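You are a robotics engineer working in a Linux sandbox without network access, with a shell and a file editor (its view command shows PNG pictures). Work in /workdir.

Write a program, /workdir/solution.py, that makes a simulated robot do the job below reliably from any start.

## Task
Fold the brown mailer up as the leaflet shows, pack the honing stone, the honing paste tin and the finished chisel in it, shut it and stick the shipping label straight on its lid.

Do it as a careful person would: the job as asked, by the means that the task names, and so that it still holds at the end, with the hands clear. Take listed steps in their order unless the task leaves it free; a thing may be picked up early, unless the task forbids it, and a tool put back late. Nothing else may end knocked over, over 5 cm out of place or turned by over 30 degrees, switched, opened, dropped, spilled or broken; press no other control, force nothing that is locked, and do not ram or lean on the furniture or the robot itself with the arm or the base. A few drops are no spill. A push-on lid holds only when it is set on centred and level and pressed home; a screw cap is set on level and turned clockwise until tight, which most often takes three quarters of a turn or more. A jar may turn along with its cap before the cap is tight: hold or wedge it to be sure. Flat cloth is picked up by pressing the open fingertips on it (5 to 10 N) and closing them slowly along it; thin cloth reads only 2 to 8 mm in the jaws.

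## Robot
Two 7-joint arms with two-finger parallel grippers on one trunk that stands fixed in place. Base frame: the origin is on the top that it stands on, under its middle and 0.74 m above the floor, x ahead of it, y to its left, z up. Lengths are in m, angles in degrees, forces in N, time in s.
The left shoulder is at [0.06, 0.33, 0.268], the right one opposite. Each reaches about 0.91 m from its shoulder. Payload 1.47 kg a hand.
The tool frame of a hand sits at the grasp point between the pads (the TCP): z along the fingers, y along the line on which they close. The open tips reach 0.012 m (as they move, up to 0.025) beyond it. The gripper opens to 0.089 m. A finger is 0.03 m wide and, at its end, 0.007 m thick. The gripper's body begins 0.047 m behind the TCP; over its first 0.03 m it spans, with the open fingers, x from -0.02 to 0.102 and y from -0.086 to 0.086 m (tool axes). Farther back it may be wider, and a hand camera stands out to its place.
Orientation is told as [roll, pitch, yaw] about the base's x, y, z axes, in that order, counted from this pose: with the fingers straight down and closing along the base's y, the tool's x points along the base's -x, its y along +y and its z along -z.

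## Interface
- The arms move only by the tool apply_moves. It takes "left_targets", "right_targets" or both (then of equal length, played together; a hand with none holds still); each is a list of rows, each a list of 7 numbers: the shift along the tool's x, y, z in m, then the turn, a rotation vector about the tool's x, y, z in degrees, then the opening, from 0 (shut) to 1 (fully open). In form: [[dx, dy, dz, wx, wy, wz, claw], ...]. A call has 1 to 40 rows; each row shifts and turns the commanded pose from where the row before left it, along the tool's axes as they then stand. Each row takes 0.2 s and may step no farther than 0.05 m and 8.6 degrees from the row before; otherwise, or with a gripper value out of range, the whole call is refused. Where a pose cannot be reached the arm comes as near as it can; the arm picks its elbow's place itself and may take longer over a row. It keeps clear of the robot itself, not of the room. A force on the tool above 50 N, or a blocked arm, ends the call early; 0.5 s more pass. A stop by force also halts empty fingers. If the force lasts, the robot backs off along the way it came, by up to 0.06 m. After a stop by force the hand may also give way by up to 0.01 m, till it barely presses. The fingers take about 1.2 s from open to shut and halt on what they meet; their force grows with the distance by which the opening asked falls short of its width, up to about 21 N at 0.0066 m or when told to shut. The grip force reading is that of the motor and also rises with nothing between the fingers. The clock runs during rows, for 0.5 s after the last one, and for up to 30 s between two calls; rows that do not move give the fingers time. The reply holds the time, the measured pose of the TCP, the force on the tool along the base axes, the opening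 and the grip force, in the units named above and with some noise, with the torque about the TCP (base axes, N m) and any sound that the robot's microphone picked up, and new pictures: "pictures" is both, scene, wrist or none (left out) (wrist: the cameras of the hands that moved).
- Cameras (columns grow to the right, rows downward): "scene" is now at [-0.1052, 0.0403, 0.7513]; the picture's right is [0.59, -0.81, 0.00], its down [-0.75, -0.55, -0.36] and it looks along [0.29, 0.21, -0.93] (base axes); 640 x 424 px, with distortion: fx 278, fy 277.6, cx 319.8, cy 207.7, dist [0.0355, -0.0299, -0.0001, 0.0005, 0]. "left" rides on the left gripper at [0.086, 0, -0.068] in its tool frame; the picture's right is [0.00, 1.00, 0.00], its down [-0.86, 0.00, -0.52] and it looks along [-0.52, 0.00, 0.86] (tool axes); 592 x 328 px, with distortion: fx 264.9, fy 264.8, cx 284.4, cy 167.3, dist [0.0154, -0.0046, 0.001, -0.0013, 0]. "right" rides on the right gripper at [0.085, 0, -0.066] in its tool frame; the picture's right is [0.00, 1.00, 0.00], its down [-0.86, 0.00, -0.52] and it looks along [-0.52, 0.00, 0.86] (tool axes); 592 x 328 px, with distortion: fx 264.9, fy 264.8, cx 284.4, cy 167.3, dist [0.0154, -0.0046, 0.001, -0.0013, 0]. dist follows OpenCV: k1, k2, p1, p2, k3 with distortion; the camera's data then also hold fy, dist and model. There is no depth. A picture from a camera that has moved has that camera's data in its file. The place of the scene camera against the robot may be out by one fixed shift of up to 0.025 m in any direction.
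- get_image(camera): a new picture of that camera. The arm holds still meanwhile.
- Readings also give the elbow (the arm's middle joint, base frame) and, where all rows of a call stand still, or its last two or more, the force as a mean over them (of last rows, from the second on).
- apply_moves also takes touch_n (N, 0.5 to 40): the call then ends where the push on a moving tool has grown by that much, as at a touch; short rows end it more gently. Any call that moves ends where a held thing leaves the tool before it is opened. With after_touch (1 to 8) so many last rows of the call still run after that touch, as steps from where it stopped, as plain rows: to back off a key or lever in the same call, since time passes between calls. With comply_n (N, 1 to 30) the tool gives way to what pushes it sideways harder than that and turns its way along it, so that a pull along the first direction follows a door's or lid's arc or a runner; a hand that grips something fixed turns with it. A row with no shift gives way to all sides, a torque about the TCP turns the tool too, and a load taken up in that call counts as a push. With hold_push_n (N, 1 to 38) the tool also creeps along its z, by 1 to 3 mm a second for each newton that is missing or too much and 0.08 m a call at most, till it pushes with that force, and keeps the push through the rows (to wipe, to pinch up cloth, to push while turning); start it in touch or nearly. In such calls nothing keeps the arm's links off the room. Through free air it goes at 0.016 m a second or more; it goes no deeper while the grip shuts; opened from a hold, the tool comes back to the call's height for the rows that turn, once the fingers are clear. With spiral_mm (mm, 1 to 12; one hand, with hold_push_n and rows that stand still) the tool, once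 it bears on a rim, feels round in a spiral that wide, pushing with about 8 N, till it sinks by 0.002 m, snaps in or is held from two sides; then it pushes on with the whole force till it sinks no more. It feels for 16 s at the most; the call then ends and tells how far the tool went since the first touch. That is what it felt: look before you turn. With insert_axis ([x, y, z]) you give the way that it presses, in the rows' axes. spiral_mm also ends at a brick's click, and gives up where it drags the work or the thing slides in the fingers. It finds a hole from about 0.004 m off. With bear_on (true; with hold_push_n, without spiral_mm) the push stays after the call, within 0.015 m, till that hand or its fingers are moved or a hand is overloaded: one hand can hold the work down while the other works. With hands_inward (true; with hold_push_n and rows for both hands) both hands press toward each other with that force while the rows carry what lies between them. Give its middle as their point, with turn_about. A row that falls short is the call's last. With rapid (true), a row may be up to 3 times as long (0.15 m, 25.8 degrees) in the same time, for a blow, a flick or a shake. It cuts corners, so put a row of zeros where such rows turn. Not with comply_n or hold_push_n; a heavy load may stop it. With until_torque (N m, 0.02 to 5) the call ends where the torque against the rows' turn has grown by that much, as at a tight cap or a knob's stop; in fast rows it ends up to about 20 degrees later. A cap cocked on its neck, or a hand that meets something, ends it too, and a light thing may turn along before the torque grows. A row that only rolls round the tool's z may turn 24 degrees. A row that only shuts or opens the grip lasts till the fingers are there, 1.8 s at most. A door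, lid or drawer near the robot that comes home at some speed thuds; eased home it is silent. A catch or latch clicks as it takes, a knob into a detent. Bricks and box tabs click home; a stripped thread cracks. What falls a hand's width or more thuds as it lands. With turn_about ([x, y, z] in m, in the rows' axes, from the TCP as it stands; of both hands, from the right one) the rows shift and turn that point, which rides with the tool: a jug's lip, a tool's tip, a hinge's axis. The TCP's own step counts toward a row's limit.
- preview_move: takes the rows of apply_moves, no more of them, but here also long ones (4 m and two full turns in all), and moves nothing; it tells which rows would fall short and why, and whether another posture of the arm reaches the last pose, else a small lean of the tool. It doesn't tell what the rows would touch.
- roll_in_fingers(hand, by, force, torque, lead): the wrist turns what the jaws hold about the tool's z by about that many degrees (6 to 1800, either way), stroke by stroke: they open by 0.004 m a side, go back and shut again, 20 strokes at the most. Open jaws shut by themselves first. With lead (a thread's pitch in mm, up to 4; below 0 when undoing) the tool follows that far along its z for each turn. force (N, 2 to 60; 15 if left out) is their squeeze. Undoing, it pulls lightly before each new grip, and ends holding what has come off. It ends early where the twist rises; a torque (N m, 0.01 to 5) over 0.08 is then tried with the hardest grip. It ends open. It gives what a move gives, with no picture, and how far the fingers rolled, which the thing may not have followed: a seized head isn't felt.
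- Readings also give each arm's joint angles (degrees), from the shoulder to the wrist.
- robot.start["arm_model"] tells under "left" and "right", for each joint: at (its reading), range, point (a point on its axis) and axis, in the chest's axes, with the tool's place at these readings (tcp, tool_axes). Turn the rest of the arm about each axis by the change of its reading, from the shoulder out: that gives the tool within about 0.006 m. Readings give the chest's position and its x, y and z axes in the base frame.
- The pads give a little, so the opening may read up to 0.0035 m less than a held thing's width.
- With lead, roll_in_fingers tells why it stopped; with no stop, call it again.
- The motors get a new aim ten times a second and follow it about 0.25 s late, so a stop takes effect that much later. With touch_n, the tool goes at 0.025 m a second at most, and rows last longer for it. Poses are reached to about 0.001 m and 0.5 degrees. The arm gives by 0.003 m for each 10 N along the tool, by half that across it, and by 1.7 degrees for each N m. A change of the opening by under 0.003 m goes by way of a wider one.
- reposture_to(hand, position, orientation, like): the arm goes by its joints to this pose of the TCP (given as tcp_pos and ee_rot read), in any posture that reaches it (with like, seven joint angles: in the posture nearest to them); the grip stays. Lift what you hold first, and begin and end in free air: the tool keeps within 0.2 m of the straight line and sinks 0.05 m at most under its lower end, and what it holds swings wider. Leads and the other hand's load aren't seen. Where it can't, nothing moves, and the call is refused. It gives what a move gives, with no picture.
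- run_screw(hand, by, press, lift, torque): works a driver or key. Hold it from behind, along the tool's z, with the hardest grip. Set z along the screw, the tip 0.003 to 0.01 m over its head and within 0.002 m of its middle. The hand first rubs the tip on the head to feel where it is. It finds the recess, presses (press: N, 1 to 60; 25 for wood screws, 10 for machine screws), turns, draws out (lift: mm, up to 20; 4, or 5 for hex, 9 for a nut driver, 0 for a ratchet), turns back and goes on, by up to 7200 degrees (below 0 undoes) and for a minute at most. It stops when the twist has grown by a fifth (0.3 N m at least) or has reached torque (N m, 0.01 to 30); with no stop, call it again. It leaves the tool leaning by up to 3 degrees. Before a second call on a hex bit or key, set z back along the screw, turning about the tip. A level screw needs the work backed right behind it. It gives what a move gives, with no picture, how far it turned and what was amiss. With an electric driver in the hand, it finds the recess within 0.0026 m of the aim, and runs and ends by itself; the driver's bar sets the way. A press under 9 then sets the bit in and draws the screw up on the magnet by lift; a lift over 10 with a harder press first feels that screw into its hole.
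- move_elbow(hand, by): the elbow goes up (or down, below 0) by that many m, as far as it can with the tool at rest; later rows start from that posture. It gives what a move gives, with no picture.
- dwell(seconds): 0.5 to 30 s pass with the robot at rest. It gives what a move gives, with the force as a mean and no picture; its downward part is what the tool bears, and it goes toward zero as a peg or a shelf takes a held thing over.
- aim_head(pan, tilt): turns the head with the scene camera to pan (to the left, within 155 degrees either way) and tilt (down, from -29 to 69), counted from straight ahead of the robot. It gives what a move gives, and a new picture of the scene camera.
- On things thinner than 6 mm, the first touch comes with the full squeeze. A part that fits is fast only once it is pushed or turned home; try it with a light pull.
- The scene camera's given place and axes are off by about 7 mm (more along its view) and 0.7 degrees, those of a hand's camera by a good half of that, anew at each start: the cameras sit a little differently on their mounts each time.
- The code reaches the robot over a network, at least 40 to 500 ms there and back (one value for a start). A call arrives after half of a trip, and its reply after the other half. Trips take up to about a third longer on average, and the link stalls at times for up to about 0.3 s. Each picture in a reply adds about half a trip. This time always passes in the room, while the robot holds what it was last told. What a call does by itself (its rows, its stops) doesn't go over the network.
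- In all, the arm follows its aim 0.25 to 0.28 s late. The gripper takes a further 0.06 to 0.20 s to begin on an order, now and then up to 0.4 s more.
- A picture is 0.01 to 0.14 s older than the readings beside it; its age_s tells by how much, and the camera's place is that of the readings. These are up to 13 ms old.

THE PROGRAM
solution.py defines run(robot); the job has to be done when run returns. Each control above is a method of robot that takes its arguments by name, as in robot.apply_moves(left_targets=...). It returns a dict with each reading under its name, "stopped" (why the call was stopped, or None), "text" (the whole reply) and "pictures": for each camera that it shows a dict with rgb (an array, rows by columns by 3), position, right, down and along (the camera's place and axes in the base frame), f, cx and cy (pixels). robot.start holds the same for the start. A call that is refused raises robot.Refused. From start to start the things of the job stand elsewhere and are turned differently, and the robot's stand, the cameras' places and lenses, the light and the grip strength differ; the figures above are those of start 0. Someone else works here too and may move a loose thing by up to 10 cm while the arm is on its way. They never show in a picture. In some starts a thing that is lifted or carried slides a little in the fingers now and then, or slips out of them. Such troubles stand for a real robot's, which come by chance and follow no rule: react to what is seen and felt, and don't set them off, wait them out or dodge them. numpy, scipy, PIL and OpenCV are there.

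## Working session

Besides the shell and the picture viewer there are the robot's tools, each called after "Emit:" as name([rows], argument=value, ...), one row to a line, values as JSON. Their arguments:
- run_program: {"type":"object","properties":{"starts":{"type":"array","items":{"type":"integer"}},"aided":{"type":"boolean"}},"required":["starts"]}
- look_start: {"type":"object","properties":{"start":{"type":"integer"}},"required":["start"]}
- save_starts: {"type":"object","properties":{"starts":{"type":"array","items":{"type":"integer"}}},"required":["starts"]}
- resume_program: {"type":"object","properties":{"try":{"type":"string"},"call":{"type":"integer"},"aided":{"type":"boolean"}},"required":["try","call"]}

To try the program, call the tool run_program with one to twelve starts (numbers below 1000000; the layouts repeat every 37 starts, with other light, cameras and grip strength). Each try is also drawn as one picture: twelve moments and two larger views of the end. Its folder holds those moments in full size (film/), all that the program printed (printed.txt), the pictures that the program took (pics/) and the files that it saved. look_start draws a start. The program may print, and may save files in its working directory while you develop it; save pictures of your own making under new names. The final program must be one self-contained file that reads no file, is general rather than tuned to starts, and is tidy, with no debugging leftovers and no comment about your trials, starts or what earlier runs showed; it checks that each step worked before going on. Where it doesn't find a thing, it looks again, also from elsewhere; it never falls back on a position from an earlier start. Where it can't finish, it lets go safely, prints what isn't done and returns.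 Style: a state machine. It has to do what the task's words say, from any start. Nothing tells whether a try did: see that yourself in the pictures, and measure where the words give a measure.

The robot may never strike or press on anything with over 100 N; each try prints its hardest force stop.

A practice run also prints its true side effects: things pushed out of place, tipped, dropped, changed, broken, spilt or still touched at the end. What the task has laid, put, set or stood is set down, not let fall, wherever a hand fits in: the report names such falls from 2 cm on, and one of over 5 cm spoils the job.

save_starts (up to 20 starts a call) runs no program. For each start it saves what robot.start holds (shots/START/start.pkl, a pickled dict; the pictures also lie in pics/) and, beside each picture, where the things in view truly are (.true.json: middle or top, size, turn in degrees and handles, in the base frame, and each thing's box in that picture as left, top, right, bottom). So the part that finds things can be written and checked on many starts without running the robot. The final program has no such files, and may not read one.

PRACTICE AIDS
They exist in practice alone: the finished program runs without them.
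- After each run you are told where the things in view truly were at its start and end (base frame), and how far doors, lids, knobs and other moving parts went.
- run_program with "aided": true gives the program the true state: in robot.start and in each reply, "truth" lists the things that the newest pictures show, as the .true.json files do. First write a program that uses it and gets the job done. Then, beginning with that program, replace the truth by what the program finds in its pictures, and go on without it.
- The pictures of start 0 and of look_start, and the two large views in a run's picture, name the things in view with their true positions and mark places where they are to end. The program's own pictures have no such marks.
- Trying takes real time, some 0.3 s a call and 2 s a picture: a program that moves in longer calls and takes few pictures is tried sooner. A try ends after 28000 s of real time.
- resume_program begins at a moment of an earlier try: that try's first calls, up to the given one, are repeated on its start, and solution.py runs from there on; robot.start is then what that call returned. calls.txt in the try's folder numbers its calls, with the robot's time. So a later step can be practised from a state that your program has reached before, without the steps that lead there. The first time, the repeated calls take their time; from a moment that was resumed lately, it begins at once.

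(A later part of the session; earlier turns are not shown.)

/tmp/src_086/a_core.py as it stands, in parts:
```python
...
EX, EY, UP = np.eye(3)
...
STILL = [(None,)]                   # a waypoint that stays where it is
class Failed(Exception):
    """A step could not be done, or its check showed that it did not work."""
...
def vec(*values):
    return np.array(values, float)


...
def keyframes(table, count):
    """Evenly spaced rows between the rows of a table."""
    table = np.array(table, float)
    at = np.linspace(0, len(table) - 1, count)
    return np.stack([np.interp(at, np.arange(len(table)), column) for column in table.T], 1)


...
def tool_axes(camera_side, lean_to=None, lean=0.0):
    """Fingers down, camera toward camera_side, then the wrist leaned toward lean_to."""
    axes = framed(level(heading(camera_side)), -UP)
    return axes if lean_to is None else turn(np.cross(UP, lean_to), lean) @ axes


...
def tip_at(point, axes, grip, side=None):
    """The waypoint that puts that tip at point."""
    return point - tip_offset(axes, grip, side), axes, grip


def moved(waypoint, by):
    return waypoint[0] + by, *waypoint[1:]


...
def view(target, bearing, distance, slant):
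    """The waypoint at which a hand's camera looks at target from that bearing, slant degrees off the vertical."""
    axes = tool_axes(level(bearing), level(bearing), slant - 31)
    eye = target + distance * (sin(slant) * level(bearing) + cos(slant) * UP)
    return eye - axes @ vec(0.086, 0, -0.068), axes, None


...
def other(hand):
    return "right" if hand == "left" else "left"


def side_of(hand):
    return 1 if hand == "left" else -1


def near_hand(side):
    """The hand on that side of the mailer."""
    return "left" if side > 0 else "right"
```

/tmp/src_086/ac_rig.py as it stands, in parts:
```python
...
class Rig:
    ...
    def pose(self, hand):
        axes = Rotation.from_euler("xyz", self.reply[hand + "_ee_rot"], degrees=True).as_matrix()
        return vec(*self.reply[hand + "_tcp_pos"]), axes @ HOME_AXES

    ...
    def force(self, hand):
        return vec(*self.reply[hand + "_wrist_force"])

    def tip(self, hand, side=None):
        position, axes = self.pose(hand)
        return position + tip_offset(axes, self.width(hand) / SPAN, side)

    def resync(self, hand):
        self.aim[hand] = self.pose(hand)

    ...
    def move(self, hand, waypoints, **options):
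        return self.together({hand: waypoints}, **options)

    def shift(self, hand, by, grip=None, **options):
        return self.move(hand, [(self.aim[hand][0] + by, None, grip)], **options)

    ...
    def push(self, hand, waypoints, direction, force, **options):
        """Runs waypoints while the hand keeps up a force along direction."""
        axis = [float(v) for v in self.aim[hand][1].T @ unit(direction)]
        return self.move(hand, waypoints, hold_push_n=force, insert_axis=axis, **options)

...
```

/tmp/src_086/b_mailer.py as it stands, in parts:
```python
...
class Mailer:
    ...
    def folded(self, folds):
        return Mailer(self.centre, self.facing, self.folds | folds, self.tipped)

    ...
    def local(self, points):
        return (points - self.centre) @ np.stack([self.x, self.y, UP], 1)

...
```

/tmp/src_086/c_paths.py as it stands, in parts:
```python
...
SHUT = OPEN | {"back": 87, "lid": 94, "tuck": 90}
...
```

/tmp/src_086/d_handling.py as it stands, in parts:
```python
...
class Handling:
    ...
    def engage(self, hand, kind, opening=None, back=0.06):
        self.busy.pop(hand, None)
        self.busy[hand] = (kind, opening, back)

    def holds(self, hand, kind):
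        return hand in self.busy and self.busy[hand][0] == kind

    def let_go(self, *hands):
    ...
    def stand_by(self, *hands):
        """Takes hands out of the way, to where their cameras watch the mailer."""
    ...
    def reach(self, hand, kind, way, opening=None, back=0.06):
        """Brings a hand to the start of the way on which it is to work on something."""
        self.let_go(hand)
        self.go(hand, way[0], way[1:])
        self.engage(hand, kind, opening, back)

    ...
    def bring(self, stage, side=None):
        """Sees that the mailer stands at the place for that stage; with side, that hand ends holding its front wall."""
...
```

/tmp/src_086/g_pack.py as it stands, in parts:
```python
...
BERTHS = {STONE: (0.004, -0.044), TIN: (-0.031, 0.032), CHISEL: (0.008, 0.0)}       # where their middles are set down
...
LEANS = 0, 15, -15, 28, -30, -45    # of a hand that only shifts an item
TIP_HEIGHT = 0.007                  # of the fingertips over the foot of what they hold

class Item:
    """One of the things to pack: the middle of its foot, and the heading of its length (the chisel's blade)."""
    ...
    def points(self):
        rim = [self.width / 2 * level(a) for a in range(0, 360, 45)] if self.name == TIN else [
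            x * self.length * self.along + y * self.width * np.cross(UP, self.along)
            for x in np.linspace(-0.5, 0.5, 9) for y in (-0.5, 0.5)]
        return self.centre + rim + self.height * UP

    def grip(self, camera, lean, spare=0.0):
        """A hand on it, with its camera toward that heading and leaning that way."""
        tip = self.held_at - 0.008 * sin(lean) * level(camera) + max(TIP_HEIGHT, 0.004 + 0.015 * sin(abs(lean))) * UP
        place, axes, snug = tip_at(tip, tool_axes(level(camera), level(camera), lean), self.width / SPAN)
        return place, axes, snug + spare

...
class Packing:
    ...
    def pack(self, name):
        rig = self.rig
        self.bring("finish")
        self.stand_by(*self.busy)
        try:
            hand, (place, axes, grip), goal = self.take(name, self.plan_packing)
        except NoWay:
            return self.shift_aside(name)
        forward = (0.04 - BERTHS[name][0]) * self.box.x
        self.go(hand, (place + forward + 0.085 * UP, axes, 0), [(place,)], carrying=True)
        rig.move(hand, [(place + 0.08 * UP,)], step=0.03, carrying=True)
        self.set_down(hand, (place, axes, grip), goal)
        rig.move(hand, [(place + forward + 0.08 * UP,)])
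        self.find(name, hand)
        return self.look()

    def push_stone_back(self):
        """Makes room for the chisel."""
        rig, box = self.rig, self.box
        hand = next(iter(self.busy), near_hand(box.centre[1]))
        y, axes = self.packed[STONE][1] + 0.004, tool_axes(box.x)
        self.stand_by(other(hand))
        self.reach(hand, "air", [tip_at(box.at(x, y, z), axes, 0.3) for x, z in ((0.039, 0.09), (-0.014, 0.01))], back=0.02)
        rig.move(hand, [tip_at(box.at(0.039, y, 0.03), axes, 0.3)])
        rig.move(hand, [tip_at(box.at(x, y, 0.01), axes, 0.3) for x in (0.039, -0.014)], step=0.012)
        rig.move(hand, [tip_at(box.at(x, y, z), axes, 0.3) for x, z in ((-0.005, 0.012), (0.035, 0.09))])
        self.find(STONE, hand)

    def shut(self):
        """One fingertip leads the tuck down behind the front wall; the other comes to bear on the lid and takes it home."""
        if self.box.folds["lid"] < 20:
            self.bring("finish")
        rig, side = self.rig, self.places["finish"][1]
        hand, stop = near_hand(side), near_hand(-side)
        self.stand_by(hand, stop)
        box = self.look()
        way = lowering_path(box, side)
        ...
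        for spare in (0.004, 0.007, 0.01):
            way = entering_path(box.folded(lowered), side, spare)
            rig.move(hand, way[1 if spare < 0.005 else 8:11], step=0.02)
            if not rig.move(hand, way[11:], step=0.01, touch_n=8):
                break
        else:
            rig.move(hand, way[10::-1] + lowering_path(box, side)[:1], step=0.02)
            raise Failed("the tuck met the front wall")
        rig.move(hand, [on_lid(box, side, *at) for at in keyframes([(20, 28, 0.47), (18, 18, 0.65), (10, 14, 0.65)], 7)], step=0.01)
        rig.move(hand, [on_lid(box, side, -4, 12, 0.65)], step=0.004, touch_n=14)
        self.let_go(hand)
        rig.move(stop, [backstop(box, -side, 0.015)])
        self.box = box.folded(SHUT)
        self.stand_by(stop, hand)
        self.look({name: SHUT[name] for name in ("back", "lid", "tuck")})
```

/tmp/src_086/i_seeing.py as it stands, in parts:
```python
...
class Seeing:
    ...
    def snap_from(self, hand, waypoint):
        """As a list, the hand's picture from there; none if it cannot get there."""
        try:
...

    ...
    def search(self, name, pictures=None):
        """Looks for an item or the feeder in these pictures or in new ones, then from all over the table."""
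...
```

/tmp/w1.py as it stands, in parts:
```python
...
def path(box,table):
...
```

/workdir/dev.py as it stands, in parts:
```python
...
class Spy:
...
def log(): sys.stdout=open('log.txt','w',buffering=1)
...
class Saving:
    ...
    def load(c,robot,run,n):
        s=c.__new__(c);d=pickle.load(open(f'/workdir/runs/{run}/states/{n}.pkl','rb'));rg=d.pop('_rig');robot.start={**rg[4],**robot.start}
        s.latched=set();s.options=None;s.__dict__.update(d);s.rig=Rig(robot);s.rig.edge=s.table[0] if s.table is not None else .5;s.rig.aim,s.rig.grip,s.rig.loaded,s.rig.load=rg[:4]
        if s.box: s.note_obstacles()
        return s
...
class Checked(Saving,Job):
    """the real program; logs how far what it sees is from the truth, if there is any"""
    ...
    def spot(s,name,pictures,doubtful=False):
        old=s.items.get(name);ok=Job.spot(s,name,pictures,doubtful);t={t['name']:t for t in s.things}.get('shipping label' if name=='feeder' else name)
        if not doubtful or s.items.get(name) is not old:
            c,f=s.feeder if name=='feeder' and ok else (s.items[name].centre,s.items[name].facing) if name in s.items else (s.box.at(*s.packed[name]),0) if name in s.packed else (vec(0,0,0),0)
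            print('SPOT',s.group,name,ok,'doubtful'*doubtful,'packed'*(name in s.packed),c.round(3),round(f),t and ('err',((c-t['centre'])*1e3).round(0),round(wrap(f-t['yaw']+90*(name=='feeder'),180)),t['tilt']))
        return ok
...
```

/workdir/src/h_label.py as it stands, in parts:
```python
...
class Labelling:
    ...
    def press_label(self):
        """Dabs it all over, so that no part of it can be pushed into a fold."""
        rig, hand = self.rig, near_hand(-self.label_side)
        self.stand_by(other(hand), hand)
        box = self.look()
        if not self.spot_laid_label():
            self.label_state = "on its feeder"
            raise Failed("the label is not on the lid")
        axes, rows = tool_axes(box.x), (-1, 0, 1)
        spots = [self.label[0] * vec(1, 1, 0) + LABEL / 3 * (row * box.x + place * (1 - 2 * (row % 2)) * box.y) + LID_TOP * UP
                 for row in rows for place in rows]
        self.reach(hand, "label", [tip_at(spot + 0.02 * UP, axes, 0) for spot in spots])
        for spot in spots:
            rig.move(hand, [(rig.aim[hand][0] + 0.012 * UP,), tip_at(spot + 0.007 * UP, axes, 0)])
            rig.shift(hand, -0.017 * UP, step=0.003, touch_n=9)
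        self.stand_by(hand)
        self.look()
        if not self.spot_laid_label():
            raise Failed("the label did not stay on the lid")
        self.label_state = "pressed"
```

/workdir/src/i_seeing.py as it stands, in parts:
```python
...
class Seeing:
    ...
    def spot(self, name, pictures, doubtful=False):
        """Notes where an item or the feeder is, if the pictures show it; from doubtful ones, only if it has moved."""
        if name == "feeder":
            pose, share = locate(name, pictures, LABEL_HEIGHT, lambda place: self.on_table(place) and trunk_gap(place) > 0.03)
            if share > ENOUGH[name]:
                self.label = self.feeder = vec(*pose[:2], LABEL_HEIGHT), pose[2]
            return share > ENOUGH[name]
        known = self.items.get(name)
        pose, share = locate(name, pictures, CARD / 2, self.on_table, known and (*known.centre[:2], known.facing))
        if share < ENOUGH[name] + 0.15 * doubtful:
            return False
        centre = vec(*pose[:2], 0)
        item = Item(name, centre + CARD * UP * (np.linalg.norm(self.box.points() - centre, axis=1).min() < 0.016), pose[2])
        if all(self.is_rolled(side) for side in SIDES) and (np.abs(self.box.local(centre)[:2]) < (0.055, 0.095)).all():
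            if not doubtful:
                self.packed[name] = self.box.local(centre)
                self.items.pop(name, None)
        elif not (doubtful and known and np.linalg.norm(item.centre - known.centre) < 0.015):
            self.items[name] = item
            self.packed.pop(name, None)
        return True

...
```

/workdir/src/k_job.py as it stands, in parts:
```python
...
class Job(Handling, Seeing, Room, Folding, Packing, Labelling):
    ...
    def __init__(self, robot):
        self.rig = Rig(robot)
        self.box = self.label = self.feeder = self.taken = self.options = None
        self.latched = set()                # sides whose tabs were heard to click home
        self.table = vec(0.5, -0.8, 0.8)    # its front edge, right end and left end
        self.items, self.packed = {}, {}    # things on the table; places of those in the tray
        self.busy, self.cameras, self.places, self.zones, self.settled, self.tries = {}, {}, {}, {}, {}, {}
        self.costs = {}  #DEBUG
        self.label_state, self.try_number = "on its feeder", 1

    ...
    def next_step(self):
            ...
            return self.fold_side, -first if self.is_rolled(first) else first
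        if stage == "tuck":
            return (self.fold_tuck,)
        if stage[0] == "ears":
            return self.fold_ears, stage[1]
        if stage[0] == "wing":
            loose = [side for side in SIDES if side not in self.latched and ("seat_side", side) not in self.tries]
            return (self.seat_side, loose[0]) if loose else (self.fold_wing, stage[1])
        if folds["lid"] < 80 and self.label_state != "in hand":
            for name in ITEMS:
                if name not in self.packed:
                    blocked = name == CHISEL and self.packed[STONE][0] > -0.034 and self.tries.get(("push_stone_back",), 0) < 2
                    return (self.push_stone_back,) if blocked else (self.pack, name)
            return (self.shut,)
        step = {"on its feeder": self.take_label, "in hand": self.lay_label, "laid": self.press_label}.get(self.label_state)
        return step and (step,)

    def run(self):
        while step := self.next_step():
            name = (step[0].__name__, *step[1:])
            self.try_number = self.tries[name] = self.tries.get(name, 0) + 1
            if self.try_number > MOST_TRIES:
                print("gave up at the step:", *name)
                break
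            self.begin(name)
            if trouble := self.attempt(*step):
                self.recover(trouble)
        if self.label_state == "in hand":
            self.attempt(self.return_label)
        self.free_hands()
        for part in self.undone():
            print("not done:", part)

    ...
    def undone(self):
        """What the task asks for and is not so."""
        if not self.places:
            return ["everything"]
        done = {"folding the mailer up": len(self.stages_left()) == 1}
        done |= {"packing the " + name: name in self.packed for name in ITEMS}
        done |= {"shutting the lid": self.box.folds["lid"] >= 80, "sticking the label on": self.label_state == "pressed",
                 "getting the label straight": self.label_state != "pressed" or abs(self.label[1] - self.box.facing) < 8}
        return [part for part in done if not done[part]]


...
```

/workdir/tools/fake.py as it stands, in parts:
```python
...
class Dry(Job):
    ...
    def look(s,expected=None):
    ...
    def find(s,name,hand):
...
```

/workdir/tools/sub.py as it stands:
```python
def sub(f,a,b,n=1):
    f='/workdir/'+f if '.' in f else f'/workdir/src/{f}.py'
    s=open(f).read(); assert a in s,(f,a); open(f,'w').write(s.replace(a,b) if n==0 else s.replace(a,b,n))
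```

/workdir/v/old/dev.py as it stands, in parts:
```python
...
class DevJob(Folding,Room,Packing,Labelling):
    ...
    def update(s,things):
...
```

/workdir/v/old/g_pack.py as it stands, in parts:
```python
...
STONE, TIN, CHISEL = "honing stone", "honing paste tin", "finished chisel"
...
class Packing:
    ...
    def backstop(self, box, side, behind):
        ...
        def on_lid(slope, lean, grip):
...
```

```bash
cd /workdir; grep -n "def view" -A10 src/*.py | cut -d- -f3- | head -14; grep -n "packed" tools/fake.py dev.py | cut -c1-120; python - <<'E'
import sys;sys.path.insert(0,'tools')
from sub import sub
s=open('src/g_pack.py').read()
a=s.index('    def push_stone_back(self):');b=s.index('    def shut(self):')
s=s[:a]+'''    def dip(self, place, grip):
        """Lowers a hand's fingertips into the tray, near that place of it. Gives the hand, and whether they met a thing there."""
        rig, box = self.rig, self.box
        hand, (x, y) = next(iter(self.busy), near_hand(box.centre[1])), np.clip(place[:2], (-0.014, -0.06), (0.0435, 0.06))
        above, low, behind = (tip_at(box.at(*at), tool_axes(box.x), grip) for at in ((x, y, 0.09), (x, y, 0.01), (-0.014, y, 0.01)))
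        self.stand_by(other(hand))
        self.reach(hand, "air", [above, behind], back=0.08)
        self.tray_seen = False
        landed = rig.move(hand, [low], step=0.005, touch_n=4)
        if rig.tip(hand)[2] > 0.05:
            raise Failed("a finger landed on the tray's rim")
        return hand, landed

    def leave_tray(self, hand):
        place = self.rig.aim[hand][0]
        self.rig.move(hand, [(place + 0.009 * self.box.x + 0.006 * UP,), (self.box.at(0.035, self.box.local(place)[1], 0.115),)])
        self.engage(hand, "air", back=0.02)

    def push_stone_back(self):
        """Makes room for the chisel."""
        hand, landed = self.dip(vec(FRONT, self.packed[STONE].centre[1] + 0.004), 0.3)
        if not landed:
            self.rig.shift(hand, -0.0575 * self.box.x, step=0.012)
        self.leave_tray(hand)
        if landed:
            self.draw_back(STONE)
        self.find(STONE, hand)

    def draw_back(self, name):
        """Draws a thing in the tray away from the front wall, with fingertips that press on it."""
        hand, landed = self.dip(self.packed[name].held_at, 0)
        if landed:
            self.rig.push(hand, STILL * 2 + [(self.rig.aim[hand][0] - 0.025 * self.box.x,)], -UP, 7, step=0.008)
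            self.rig.shift(hand, 0.008 * UP)
        self.leave_tray(hand)

    def check_tray(self):
        """Sees from above how the three things lie."""
        hand = next(iter(self.busy), near_hand(self.box.centre[1]))
        self.stand_by(other(hand))
        self.let_go(hand)
        for bearing in (60, 0, 110):
            if pictures := self.snap_from(hand, view(self.box.at(0.01, 0), self.box.facing + bearing * side_of(hand), 0.32, 8)):
                for name in ITEMS:
                    self.spot(name, pictures)
                break
        self.tray_seen = True

'''+s[b:]
a=s.index('        rig.move(hand, [on_lid(box, side, *at) for at in keyframes')
s=s[:a]+'''        way = [on_lid(box, side, *at) for at in keyframes([(20, 28, 0.47), (18, 18, 0.65), (10, 14, 0.65)], 7)]
        rig.move(hand, way, step=0.01, touch_n=14)
        self.box = box.folded(SHUT)
        self.press_lid()

    def press_lid(self):
        """Takes a nearly shut lid home, and feels that it gets there."""
        rig, box, side = self.rig, self.box, self.places["finish"][1]
        hand, stop = near_hand(side), near_hand(-side)
        home = on_lid(box, side, -4, 12, 0.65)
        if not self.holds(hand, "tuck"):
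            self.reach(hand, "tuck", [moved(home, 0.05 * UP), home])
        if rig.force(hand)[2] < 10:
            rig.move(hand, [home], step=0.004, touch_n=14)
        self.lid_home = rig.pose(hand)[0][2] - home[0][2] < 0.007
        self.let_go(hand)
        if self.holds(stop, "back wall"):
            rig.move(stop, [backstop(box, -side, 0.015)])
        self.stand_by(stop, hand)
        self.look({name: SHUT[name] for name in ("back", "lid", "tuck")})
        if not self.lid_home:
            raise Failed("the lid would not go right down")
'''
open('src/g_pack.py','w').write(s)
sub('i_seeing',"self.packed[name] = self.box.local(centre)","self.packed[name] = Item(name, self.box.local(centre), pose[2] - self.box.facing)")
sub('k_job','''        self.items, self.packed = {}, {}    # things on the table; places of those in the tray
''','''        self.items, self.packed = {}, {}    # things on the table; those in the tray, in its frame
        self.tray_seen = self.lid_home = False
''')
sub('k_job','''        if folds["lid"] < 80 and self.label_state != "in hand":
            for name in ITEMS:
                if name not in self.packed:
                    blocked = name == CHISEL and self.packed[STONE][0] > -0.034 and self.tries.get(("push_stone_back",), 0) < 2
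                    return (self.push_stone_back,) if blocked else (self.pack, name)
            return (self.shut,)
''','''        if self.label_state != "in hand" and not self.is_shut():
            return self.packing_step() if folds["lid"] < 80 else (self.press_lid,)
''')
sub('k_job','''    def run(self):
''','''    def packing_step(self):
        for name in ITEMS:
            if name not in self.packed:
                blocked = name == CHISEL and self.packed[STONE].centre[0] > -0.034 and self.tries.get(("push_stone_back",), 0) < 2
                return (self.push_stone_back,) if blocked else (self.pack, name)
        if self.box.folds["lid"] < 10:
            if not self.tray_seen:
                return (self.check_tray,)
            for name, item in self.packed.items():
                if item.points()[:, 0].max() > TUCK_ROOM and self.tries[("check_tray",)] < MOST_TRIES - 1:
                    return self.draw_back, name
        return (self.shut,)

    def is_shut(self):
        return self.lid_home and self.box.folds["lid"] >= 80

    def run(self):
''')
sub('k_job','''"shutting the lid": self.box.folds["lid"] >= 80,''','''"shutting the lid": self.is_shut(),''')
sub('g_pack','''TIP_HEIGHT = 0.007 ''','''TUCK_ROOM = 0.055                   # from there to the front wall, nothing may lie in the tray
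TIP_HEIGHT = 0.007 ''')
sub('g_pack','''        forward = (0.04 - BERTHS[name][0]) * self.box.x
''','''        forward, self.tray_seen = (0.04 - BERTHS[name][0]) * self.box.x, False
''')
sub('h_label','''            rig.move(hand, [(rig.aim[hand][0] + 0.012 * UP,), tip_at(spot + 0.007 * UP, axes, 0)])
            rig.shift(hand, -0.017 * UP, step=0.003, touch_n=9)
''','''            rig.move(hand, [(rig.aim[hand][0] + 0.012 * UP,), tip_at(spot + 0.012 * UP, axes, 0)])
            rig.shift(hand, -0.022 * UP, step=0.003, touch_n=9)
''')
d=open('dev.py').read().replace("s.box.at(*s.packed[name]),0)","s.box.at(*s.packed[name].centre),s.packed[name].facing+s.box.facing)").replace("s.latched=set();s.options=None;s.__dict__.update(d);","s.latched=set();s.options=None;s.tray_seen=s.lid_home=False;s.__dict__.update(d);s.packed={k:v if isinstance(v,Item) else Item(k,v,90) for k,v in s.packed.items()};")
open('dev.py','w').write(d)
E
grep -n "^def vec" -A3 src/a_core.py; sed -n 125,166p src/ac_rig.py; grep -h "^STEP" runs/087_start3348/log.txt | tail -12; grep -h "LOOK" runs/08[57]_start*/log.txt | grep -c . ; for d in runs/085_start*; do grep -B1 -h "STEP ('shut" $d/log.txt | head -1 | cut -c1-70; done | head -12
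```

```text
src/a_core.py:107:def view(target, bearing, distance, slant):
    """The waypoint at which a hand's camera looks at target from that bearing, slant degrees off the vertical."""
    axes = tool_axes(level(bearing), level(bearing), slant - 31)
    eye = target + distance * (sin(slant) * level(bearing) + cos(slant) * UP)
    return eye - axes @ vec(0.086, 0, -0.068), axes, None


def parked(hand):
    """Well out to its side, a hand looks down on that part of the table."""
    return view(vec(0.2, 0.48 * side_of(hand), 0), 25 * side_of(hand), 0.46, 38)

tools/fake.py:62:        if name in s.packed: s.packed[name]=vec(-.043,-.04,0)
tools/fake.py:63:        if name in s.items and s.is_rolled(1) and (np.abs(s.box.local(s.items[name].centre)[:2])<(.055,
dev.py:95:            c,f=s.feeder if name=='feeder' and ok else (s.items[name].centre,s.items[name].facing) if name in 
dev.py:96:            print('SPOT',s.group,name,ok,'doubtful'*doubtful,'packed'*(name in s.packed),c.round(3),round(f),t
27:def vec(*values):
28-    return np.array(values, float)
29-
30-
    def move(self, hand, waypoints, **options):
        return self.together({hand: waypoints}, **options)

    def shift(self, hand, by, grip=None, **options):
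        return self.move(hand, [(self.aim[hand][0] + by, None, grip)], **options)

    def set_grip(self, hand, grip):
        return self.move(hand, [(None, None, grip)])

    def withdraw(self, hand, by):
        """Draws a hand back along its fingers, or as nearly so as the arm can."""
        back = -self.aim[hand][1][:, 2]
        for direction, part in ((back, 1), (back + UP, 1), (UP, 1), (back, 0.5), (UP, 0.5)):
            try:
                return self.shift(hand, part * by * unit(direction))
            except NoWay:
                continue
        return None

    def travel(self, hand, goal, then=(), carrying=False, margins=MARGINS):
        """Brings a hand to goal through free air, in a posture from which it can go on along the waypoints then."""
        start = (*self.aim[hand], self.grip[hand])
        goal = rows_of(start, [goal], 9, 360)[-1]
        lifted, first = self.clear_of(hand, self.joints(hand), start)
        for posture in self.postures_for(hand, goal, then):
            hover, last = self.clear_of(hand, posture, goal)
            way = carrying and self.way_between(hand, first, last, margins, self.edge - 0.015)
            way = way or self.way_between(hand, first, last, margins)
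            if way is not None:
                break
        else:
            raise NoWay("no free way was found for the " + hand + " hand")
        if lifted is not start:
            self.move(hand, [lifted], carrying=carrying)
        way = np.vstack([self.arms[hand].stops(a, b) for a, b in zip(way, way[1:])])
        places, axes = self.arms[hand].chain(way)[:2]
        places[-1], axes[-1] = hover[:2]
        for posture, pose in zip(way, zip(places, axes)):
            self.swing(hand, posture, pose, carrying)
        if hover is not goal or goal[2] != start[2]:
            self.move(hand, [hover, goal], carrying=carrying)

STEP ('fold_wing', -1) after call 361
STEP ('fold_tuck',) after call 414
STEP ('pack', 'honing stone') after call 441
STEP ('search', 'honing stone') after call 455
STEP ('pack', 'honing stone') after call 458
STEP ('pack', 'honing paste tin') after call 478
STEP ('push_stone_back',) after call 502
STEP ('pack', 'finished chisel') after call 509
STEP ('shut',) after call 531
STEP ('take_label',) after call 564
STEP ('lay_label',) after call 573
STEP ('press_label',) after call 592
833
LOOK 64 0.6s ( 0.1,-0.9, 0.2) +t:82/87 {} 
LOOK 63 0.5s (-0.8,-0.4, 0.2) +t:82/87 {} 
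LOOK 64 0.5s (-0.4,-0.5, 0.1) +t:82/87 {} 
LOOK 60 0.4s (-0.2, 0.8,-0.1) +t:81/87 {} 
LOOK 69 0.5s (-0.2,-0.1,-0.1)  {} 
LOOK 68 0.6s (-1.5,-0.0, 0.1) -w:88/83 {} 
LOOK 67 0.6s ( 0.5, 0.1,-0.1) +t:81/88 {} 
LOOK 118 0.6s (-0.2, 0.7,-0.0) -t:83/87 -i:97/92 {} 
LOOK 74 0.5s (-1.0, 0.6, 0.2) -t:81/86 {} 
LOOK 67 0.6s ( 0.7, 0.3, 0.0)  {} 
LOOK 64 0.6s ( 0.6,-0.8, 0.2)  {} 
LOOK 65 0.5s ( 0.6, 0.2, 0.4)  {} 
```

```bash
cd /workdir; python - <<'E'
import sys;sys.path.insert(0,'tools')
from sub import sub
sub('g_pack','''        forward, self.tray_seen = (0.04 - BERTHS[name][0]) * self.box.x, False
''','''        forward = (0.04 - BERTHS[name][0]) * self.box.x
''')
sub('g_pack','''        rig = self.rig
        self.bring("finish")
''','''        rig, self.tray_seen = self.rig, False
        self.bring("finish")
''')
sub('g_pack','''        hand = next(iter(self.busy), near_hand(self.box.centre[1]))
        self.stand_by(other(hand))
        self.let_go(hand)
''','''        hand, self.tray_seen = next(iter(self.busy), near_hand(self.box.centre[1])), True
        self.stand_by(other(hand))
        self.let_go(hand)
''')
sub('g_pack','''                break
        self.tray_seen = True
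''','''                return
''')
sub('g_pack','''        if self.box.folds["lid"] < 20:
            self.bring("finish")
''','''        self.lid_home = False
        if self.box.folds["lid"] < 20:
            self.bring("finish")
''')
E
cat > solution.py <<'E'
import sys
sys.path.insert(0,'/workdir')
from dev import *
def run(robot):
    log();j=Checked.load(Spy(robot),'087_start3348',502);rig=j.rig;h='right'
    for k in HANDS: rig.resync(k)
    rig.grip['right']=.3;j.busy={};j.engage(h,'air',back=0.08);j.stand_by(*HANDS);j.look();box=j.box
    # set the scene: stone and tin against the front wall
    R=tool_axes(box.x);j.reach(h,'air',[tip_at(box.at(-.02,-.045,.09),R,.3)])
    rig.move(h,[tip_at(box.at(-.025,-.045,.01),R,.3)],step=.005,touch_n=4);rig.move(h,[tip_at(box.at(.0175,-.045,.01),R,.3)],step=.01)
    rig.move(h,[tip_at(box.at(.01,-.045,.02),R,.3),tip_at(box.at(.01,-.045,.05),R,0),tip_at(box.at(-.02,.035,.05),R,0)])
    rig.shift(h,-.04*UP,step=.005,touch_n=4);rig.push(h,STILL*2+[(rig.aim[h][0]+.062*box.x,)],-UP,4,step=0.008);rig.shift(h,.08*UP)
    j.check_tray();j.search(CHISEL);j.tray_seen=False
    j.run()
E
```

```text
(no output)
```

Emit:
resume_program(try="086_start3348", call=499, aided=true)

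```text
start 3348: the program ran to its end; ended at 949 s after 169 calls; force stops 0; side effects: none; picture: runs/090_start3348/film.png
truly, at the start (base frame, m): brown mailer middle [0.225, 0.058, 0.002], turned 71.0 degrees; honing stone middle [0.287, -0.202, 0.009], turned -75.0 degrees; brown mailer inside top [0.221, 0.059, 0.003], turned 71.0 degrees; honing paste tin middle [0.282, -0.325, 0.009], turned 95.0 degrees; finished chisel middle [0.093, -0.174, 0.01], turned -20.0 degrees; brown mailer right front ear middle [0.355, 0.154, 0.002], turned to -0.0 degrees (shut 90.0, open 0.0); brown mailer right outer wall middle [0.27, 0.191, 0.002], turned to 0.0 degrees (shut 90.0, open 0.0); brown mailer front wall middle [0.313, 0.028, 0.002], turned to 0.0 degrees (shut 90.0, open 0.0); brown mailer right wall top middle [0.282, 0.224, 0.002], turned to 0.0 degrees (shut 90.0, open 0.0); brown mailer left front ear middle [0.269, -0.097, 0.002], turned to -0.0 degrees (shut 90.0, open 0.0); brown mailer right inner wall middle [0.293, 0.256, 0.002], turned to 0.0 degrees (shut 90.0, open 0.0); brown mailer right back ear middle [0.181, 0.213, 0.002], turned to 0.0 degrees (shut 90.0, open 0.0); brown mailer left outer wall middle [0.18, -0.074, 0.002], turned to 0.0 degrees (shut 90.0, open 0.0); brown mailer left wall top middle [0.169, -0.107, 0.002], turned to 0.0 degrees (shut 90.0, open 0.0); brown mailer left inner wall middle [0.158, -0.14, 0.002], turned to 0.0 degrees (shut 90.0, open 0.0); brown mailer back wall middle [0.137, 0.088, 0.002], turned to -0.0 degrees (shut 90.0, open 0.0)
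truly, at the end (base frame, m): shipping label middle [0.308, 0.187, 0.064], turned 90.0 degrees; brown mailer right wall top middle [0.309, 0.268, 0.065], turned to 85.7 degrees (shut 90.0, open 0.0); brown mailer left wall top middle [0.311, 0.057, 0.065], turned to 83.8 degrees (shut 90.0, open 0.0); brown mailer right front ear middle [0.345, 0.268, 0.033], turned to 89.5 degrees (shut 90.0, open 0.0); brown mailer left front ear middle [0.347, 0.058, 0.033], turned to 89.5 degrees (shut 90.0, open 0.0); brown mailer right lid wing middle [0.304, 0.26, 0.039], turned to 89.1 degrees (shut 90.0, open 0.0); brown mailer left lid wing middle [0.306, 0.065, 0.039], turned to 89.1 degrees (shut 90.0, open 0.0); brown mailer right outer wall middle [0.309, 0.271, 0.033], turned to 89.5 degrees (shut 90.0, open 0.0); brown mailer left outer wall middle [0.311, 0.054, 0.033], turned to 89.6 degrees (shut 90.0, open 0.0); brown mailer right inner wall middle [0.309, 0.264, 0.034], turned to 93.6 degrees (shut 90.0, open 0.0); brown mailer left inner wall middle [0.311, 0.061, 0.034], turned to 95.5 degrees (shut 90.0, open 0.0); brown mailer lid middle [0.304, 0.163, 0.062], turned to 95.9 degrees (shut 90.0, open 0.0); brown mailer front wall middle [0.373, 0.163, 0.033], turned to 87.3 degrees (shut 90.0, open 0.0); brown mailer tuck flap middle [0.366, 0.163, 0.032], turned to 83.1 degrees (shut 90.0, open 0.0); brown mailer back wall middle [0.247, 0.162, 0.033], turned to 86.3 degrees (shut 90.0, open 0.0)
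truly, parts that move: brown mailer right front ear turns from 90 (shut) to 0 (open) degrees: -0 at the start, -0 to 89.5 on the way, 89.5 at the end; brown mailer right outer wall turns from 90 (shut) to 0 (open) degrees: 0 at the start, 0 to 89.5 on the way, 89.5 at the end; brown mailer front wall turns from 90 (shut) to 0 (open) degrees: 0 at the start, 0 to 87.3 on the way, 87.3 at the end; brown mailer right wall top turns from 90 (shut) to 0 (open) degrees: 0 at the start, 0 to 85.7 on the way, 85.7 at the end; brown mailer left front ear turns from 90 (shut) to 0 (open) degrees: -0 at the start, -0 to 89.5 on the way, 89.5 at the end; brown mailer right inner wall turns from 90 (shut) to 0 (open) degrees: 0 at the start, 0 to 93.6 on the way, 93.6 at the end; brown mailer right back ear turns from 90 (shut) to 0 (open) degrees: 0 at the start, 0 to 89.5 on the way, 89.5 at the end; brown mailer left outer wall turns from 90 (shut) to 0 (open) degrees: 0 at the start, 0 to 89.6 on the way, 89.6 at the end
calls 169 cpu 8
```

```bash
cd /workdir; grep -E "^(STEP|trouble|WHERE|SPOT|gave|not done|LABEL)|dip|draw_back|press_lid|shut:3[2-9]" runs/090_start3348/log.txt | grep -v "snap\|travel\|swing" | sed -E "s/\{.*\}//; s/array//g" | cut -c1-150
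```

```text
SPOT 74 honing stone True  packed [0.35  0.117 0.   ] 91 ('err', ([ -1.,   0., -12.]), 0, 0)
SPOT 74 honing paste tin True  packed [0.335 0.195 0.   ] 4 ('err', ([ -2.,  -0., -12.]), 88, 0)
SPOT 74 finished chisel False   [0.232 0.543 0.   ] 271 None
SPOT 75 finished chisel False   [0.232 0.543 0.   ] 271 None
SPOT 77 finished chisel True   [0.181 0.597 0.   ] 540 ('err', ([ -2.,  -0., -10.]), 0, 0)
STEP ('push_stone_back',) after call 525
#26 751s dip:267<push_stone_back:279  l[349.6 120.   44.9] F=[0.4, 0.3, 0.9] w=26.3 [([0.307, 0.162, 0.002], 90.0, 0)] stops so far: 1, the hardest at
#31 760s dip:267<draw_back:289  l[349.6 117.   44.3] F=[0.3, 0.5, 0.5] w=0.1 [([0.309, 0.162, 0.002], 91.0, 0)] stops so far: 1, the hardest at 50 N |
#32 762s push:281<draw_back:291  l[326.5 116.9  44.2] F=[2.9, 1.4, 5.6] w=0.1 [([0.307, 0.162, 0.002], 90.0, 0)] stops so far: 1, the hardest at 50 N
#33 762s draw_back:292<push_stone_back:284  l[324.7 117.9  48.7] F=[0.5, 1.2, -0.4] w=0.1 [([0.307, 0.162, 0.002], 90.0, 0)] stops so far: 1, the hard
#34 764s leave_tray:274<draw_back:293  l[338.7 117.9 114.7] F=[-0.2, 0.0, 0.3] w=0.1 [([0.307, 0.162, 0.002], 90.0, 0)] stops so far: 1, the hardest a
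SPOT 78 honing stone True  packed [0.327 0.099 0.   ] 85 ('err', ([-13., -17., -12.]), -6, 0)
STEP ('push_stone_back',) after call 537
#39 771s dip:267<push_stone_back:279  l[348.6 103.8  45.2] F=[-0.1, 0.6, 0.8] w=26.9 [([0.307, 0.161, 0.002], 90.0, 0)] stops so far: 1, the hardest a
#44 780s dip:267<draw_back:289  l[327.2 101.7  44.5] F=[-0.2, -0.2, 0.8] w=0.0 [([0.309, 0.161, 0.002], 91.0, 0)] stops so far: 1, the hardest at 50 N
#45 782s push:281<draw_back:291  l[302.  101.3  43.8] F=[-2.9, -0.9, 8.0] w=0.0 [([0.305, 0.161, 0.002], 90.0, 0)] stops so far: 1, the hardest at 50 
#46 783s draw_back:292<push_stone_back:284  l[303.  100.9  48.6] F=[0.1, -0.8, -0.6] w=0.0 [([0.305, 0.161, 0.002], 90.0, 0)] stops so far: 1, the har
#47 784s leave_tray:274<draw_back:293  l[342.7 103.7 113.7] F=[0.0, -0.2, 0.6] w=0.0 [([0.305, 0.161, 0.002], 90.0, 0)] stops so far: 1, the hardest a
SPOT 79 honing stone True  packed [0.322 0.101 0.   ] 86 ('err', ([-16., -14., -12.]), -5, 0)
STEP ('pack', 'finished chisel') after call 550
SPOT 80 finished chisel True   [0.186 0.597 0.   ] 540 ('err', ([  3.,   0., -10.]), 0, 0)
SPOT 82 finished chisel True  packed [0.294 0.159 0.   ] 91 ('err', ([  0.,  -4., -15.]), -1, 90)
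STEP ('check_tray',) after call 573
SPOT 84 honing stone True  packed [0.336 0.115 0.   ] 91 ('err', ([ -2.,  -0., -12.]), 0, 0)
SPOT 84 honing paste tin True  packed [0.333 0.193 0.   ] 3 ('err', ([ -3.,  -1., -12.]), 88, 0)
SPOT 84 finished chisel True  packed [0.293 0.16  0.   ] 93 ('err', ([ -1.,  -3., -15.]), 1, 90)
STEP ('shut',) after call 576
#90 841s shut:322<act:112  r[222.1 134.6  60.8] F=[-3.6, 0.0, 1.6] w=62.7 [([0.307, 0.161, 0.002], 90.0, 0)] stops so far: 1, the hardest at 50 N
#94 844s shut:326<act:112  l[347.6 170.9 124.4] F=[4.7, -0.9, 3.6] w=42.9 r[223.5 134.5  60.9] F=[-2.7, 0.5, 0.5] w=62.3 [([0.307, 0.161, 0.002], 91.0
#95 846s shut:327<act:112  l[354.3 170.9 103.1] F=[4.4, 0.0, 2.3] w=44.0 r[223.5 134.5  60.9] F=[-3.1, -0.4, 0.5] w=62.3 [([0.307, 0.161, 0.002], 91.0
#96 848s shut:333<act:112  l[365.2 170.4  96.5] F=[-1.0, -1.4, 1.5] w=58.7 [([0.31, 0.162, 0.002], 91.0, 0)] stops so far: 1, the hardest at 50 N
#97 850s press_lid:345<shut:335  l[366.5 170.4  76.2] F=[0.9, 0.6, 6.0] w=58.7 [([0.31, 0.162, 0.002], 91.0, 0)] stops so far: 1, the hardest at 50 N
#99 852s press_lid:349<shut:335  r[211.6 134.   61.3] F=[0.0, -0.7, 0.4] w=62.3 [([0.31, 0.162, 0.002], 91.0, 0)] stops so far: 1, the hardest at 50 N
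STEP ('take_label',) after call 608
SPOT 89 feeder True   [0.028 0.513 0.075] 24 ('err', ([-1., -0.,  0.]), 0, 0)
STEP ('lay_label',) after call 617
STEP ('press_label',) after call 635
LABEL True [-6. 24. 64.] -0.0 ('true', ([-5., 24., 64.]), -1, 2, [0.062, 0.066])
LABEL True [-6. 24. 64.] -0.1 ('true', ([-5., 24., 64.]), -1, 2, [0.062, 0.066])
```

```bash
cd /workdir; python - <<'E'
import sys;sys.path.insert(0,'tools')
from sub import sub
sub('g_pack','''        rig, self.tray_seen = self.rig, False
''','''        rig = self.rig
''')
sub('g_pack','''            self.draw_back(STONE)
        self.find(STONE, hand)
''','''            self.draw_back(STONE)
''')
sub('g_pack','''    def check_tray(self):
        """Sees from above how the three things lie."""''','''    def check_tray(self, *names):
        """Sees from above how these things lie in the tray."""''')
sub('g_pack','''                for name in ITEMS:
                    self.spot(name, pictures)''','''                for name in names:
                    self.spot(name, pictures)''')
sub('i_seeing','''                self.packed[name] = Item(''','''                self.tray_seen &= name in self.packed
                self.packed[name] = Item(''')
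s=open('src/k_job.py').read();a=s.index('    def packing_step(self):');b=s.index('    def is_shut')
s=s[:a]+'''    def packing_step(self):
        """The things go in one by one; before the last, and before the lid is shut, room is made where it is needed."""
        left = [name for name in ITEMS if name not in self.packed]
        if left in ([], [CHISEL]) and self.box.folds["lid"] < 10:
            if not self.tray_seen:
                return self.check_tray, *self.packed
            if left and self.packed[STONE].centre[0] > -0.034 and self.tries.get(("push_stone_back",), 0) < 2:
                return (self.push_stone_back,)
            for name, item in self.packed.items():
                if item.points()[:, 0].max() > TUCK_ROOM and self.tries.get(("draw_back", name), 0) < 2:
                    return self.draw_back, name
        return (self.pack, left[0]) if left else (self.shut,)

'''+s[b:]
open('src/k_job.py','w').write(s)
E
sed -n 58,66p tools/fake.py | cut -c1-220; sed -n 1,145p src/e_fold.py; grep -l "passed its limit" runs/08*/log.txt
```

```text
    def observe(s,e): s.note_obstacles()
    def snap(s,*n): return []
    def slip(s,*a): return vec(0,0,0),0,True
    def find(s,name,hand):
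        if name in s.packed: s.packed[name]=vec(-.043,-.04,0)
        if name in s.items and s.is_rolled(1) and (np.abs(s.box.local(s.items[name].centre)[:2])<(.055,.095)).all(): s.packed[name]=s.box.local(s.items.pop(name).centre)
        s.note_obstacles();return True
    def spot_laid_label(s): s.label=(s.box.at(*LABEL_SPOT,LID_TOP),s.box.facing);return True
    def attempt(s,action,*a):


# ---------------------------------------------------------------- folding

EAR_SET = 74                        # an ear that rests at this fold lets its side come up
WING_SET = 78                       # and a wing at this fold goes into the tray
ROLLED_WIDTH = 0.0112               # of a side between the fingers, with its tabs in their slots


class Folding:
    """The steps of the leaflet up to the open tray."""

    def pry(self, hand, crease, outward):
        """Bends up the front wall as it lies flat: the flank of the shut fingers presses on its cut edge and takes it along."""
        rig = self.rig
        start = tip_at(crease + (WALL + 0.021) * outward + 0.011 * UP, tool_axes(outward), 0)
        self.reach(hand, "edge", [start, moved(start, 0.03 * UP - 0.035 * outward)], back=0.03)
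        rig.shift(hand, -0.0135 * UP, touch_n=2, step=0.004)
        floor = rig.pose(hand)[0][2]
        for _ in range(6):
            before = rig.pose(hand)[0]
            hover = rig.aim[hand][0] + (floor + 0.0004 - before[2]) * UP
            felt = rig.move(hand, [(hover,), (hover - 0.009 * outward,)], touch_n=2.5, step=0.002)
            if felt and (before - rig.pose(hand)[0]) @ outward < 0.0012:
                break
        else:
            raise Failed("the edge of the card was not felt")
        for force in (8, 13):
            rig.push(hand, STILL * 3, -outward - 0.2 * UP, force)
        seated = rig.aim[hand][0] - arc(outward, 0, WALL)
        rig.push(hand, [(seated + arc(outward, a, WALL),) for a in np.linspace(4, 40, 10)], -arc(outward, 13, 1), 13)
        rig.shift(hand, arc(outward, 0, WALL + 0.012) - arc(outward, 40, WALL) * vec(1, 1, 0), step=0.015)

    def raise_front_wall(self):
        rig, side = self.rig, self.front_side
        hand, holder = near_hand(side), near_hand(-side)
        self.stand_by(hand)
        self.hold_down(holder, "base", on_base(self.box, side, self.base_lean), 26, 6 * self.box.x)
        box = self.look()
        if box.folds["front"] < 10:
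            self.pry(hand, box.on("base", FRONT, 0.028 * side), box.x)
            box = self.look({"front": 16})
            if box.folds["front"] < 8:
                raise Failed("the front wall did not come up")
        way = scoop_path(box, side)
        self.reach(hand, "front wall", way + carrying_path(on_front_wall(box, side, 65), box, self.places["lift"][0]), 0.3)
        rig.move(hand, way[1:2] + STILL, step=0.005)
        rig.move(hand, way[2:], step=0.01)
        rig.move(hand, [on_front_wall(box, side, 65, 0.2)], step=0.004)
        rig.set_grip(hand, 0)
        if rig.width(hand) < 0.0015:
            raise Failed("the front wall was not caught")
        self.box = box.folded({"front": 65})
        self.stand_by(holder)
        self.look({"front": 65})

    def start_back_wall(self):
        """Breaks the back crease: the base is tipped up by its front wall while the lid is held flat."""
        rig, side = self.rig, self.front_side
        hand, holder = near_hand(side), near_hand(-side)
        if not self.holds(holder, "flat side"):
            self.stand_by(holder)
        if not self.holds(hand, "front wall"):
            self.grasp(hand, "front wall", [on_front_wall(self.box, side, self.box.folds["front"], 0.4)])
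            rig.move(hand, [on_front_wall(self.box, side, 65)])
            self.look({"front": 65})
        self.bring("lift", side)
        box = self.box
        rig.move(hand, [on_front_wall(box, side, angle) for angle in (72, 80, 88, 95, 102, 94, 86, 78, 70, 65)])
        self.reach(holder, "lid", [backed(on_flat_lid(box, -side), 0.015)], back=0.2)
        rig.move(holder, [on_flat_lid(box, -side)], step=0.005)
        rig.move(hand, [base_lifted(box, side, tilt) for tilt in (*np.linspace(0, 90, 16), *np.linspace(90, 42, 7))])
        self.let_go(holder)
        rig.move(hand, [base_lifted(box, side, tilt) for tilt in np.linspace(42, 0, 7)])
        self.stand_by(holder)
        self.look(STARTED | {"front": 65})

    def hold_blank(self, stage):
        """Holds the blank down by one side. Gives that side and the free hand."""
        side = self.places[stage][1]
        hand, holder = near_hand(-side), near_hand(side)
        if self.astray(stage):
            self.bring(stage, -side)
        if not self.holds(holder, "flat side"):
            if not self.holds(hand, "front wall"):
                self.stand_by(hand)
            self.hold_down(holder, "flat side", on_flat_side(self.look(), side), 18)
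        sprung = {"front": STARTED["front"]} if self.holds(hand, "front wall") and stage == "front" else {}
        self.stand_by(hand)
        self.look(sprung)
        return side, hand

    def right_mailer(self):
        """Brings the tipped mailer back down on its base, and goes on holding it."""
        stage = self.stages_left()[0]
        side = self.places[stage][1] * (1 if self.try_number % 2 else -1)
        hand, way = near_hand(side), righting_path(self.box, side)
        self.stand_by(other(hand))
        self.reach(hand, "air", way)
        self.rig.move(hand, way, step=0.012)
        self.box = self.box.rocked(0)
        self.engage(hand, "flat side", back=0.05)
        self.rig.press(hand, 18)
        self.look()

    def crease_front_wall(self):
        """Lays the wall right over and presses its crease, so that it stays upright."""
        side, hand = self.hold_blank("front")
        rig, way = self.rig, front_path(self.box, side)
        self.reach(hand, "wall", way)
        self.unsettle(*both_sides({"front ear": 0}))
        rig.move(hand, way[:-1], step=0.015)
        for force in (20, 27, 31, 35, 38):
            short = way[-1][0] - rig.pose(hand)[0]
            if short[2] > -0.002:
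                break
            rig.push(hand, STILL * 4, short * vec(1, 1, 0) + 2 * short[2] * UP, force)
        rig.move(hand, way[-2:4:-1])
        self.stand_by(hand)
        box = self.look(both_sides({"front": 90, "front ear": -34}))
        way = easing_path(box, side)
        self.reach(hand, "wall", way)
        rig.move(hand, way, step=0.005)
        self.stand_by(hand)
        self.look({"front": min(box.folds["front"], FRONT_HELD)})

    def raise_back_wall(self):
        side, hand = self.hold_blank("back")
        rig, box = self.rig, self.box
        way = back_path(box, side)
        self.reach(hand, "wall", way, back=0.03)
        rig.move(hand, way[:21], step=0.02)
        rig.move(hand, way[21:], step=0.01)
        rig.move(hand, way[20:3:-1], step=0.03)
        self.let_go(other(hand))
        rig.shift(hand, -0.02 * box.x)
        self.box = box.folded({"back": 66, "lid": 13})
        self.stand_by(other(hand), hand)
        self.look({"back": 66, "lid": 13})

    def fold_ears(self, side):
        rig, hand = self.rig, near_hand(side)
        self.bring(("ears", side), -side)
        for end, name in ((-1, ("back ear", side)), (1, ("front ear", side))):
            if self.box.folds[name] < EAR_SET:
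runs/080_start1125/log.txt
runs/080_start1131/log.txt
```

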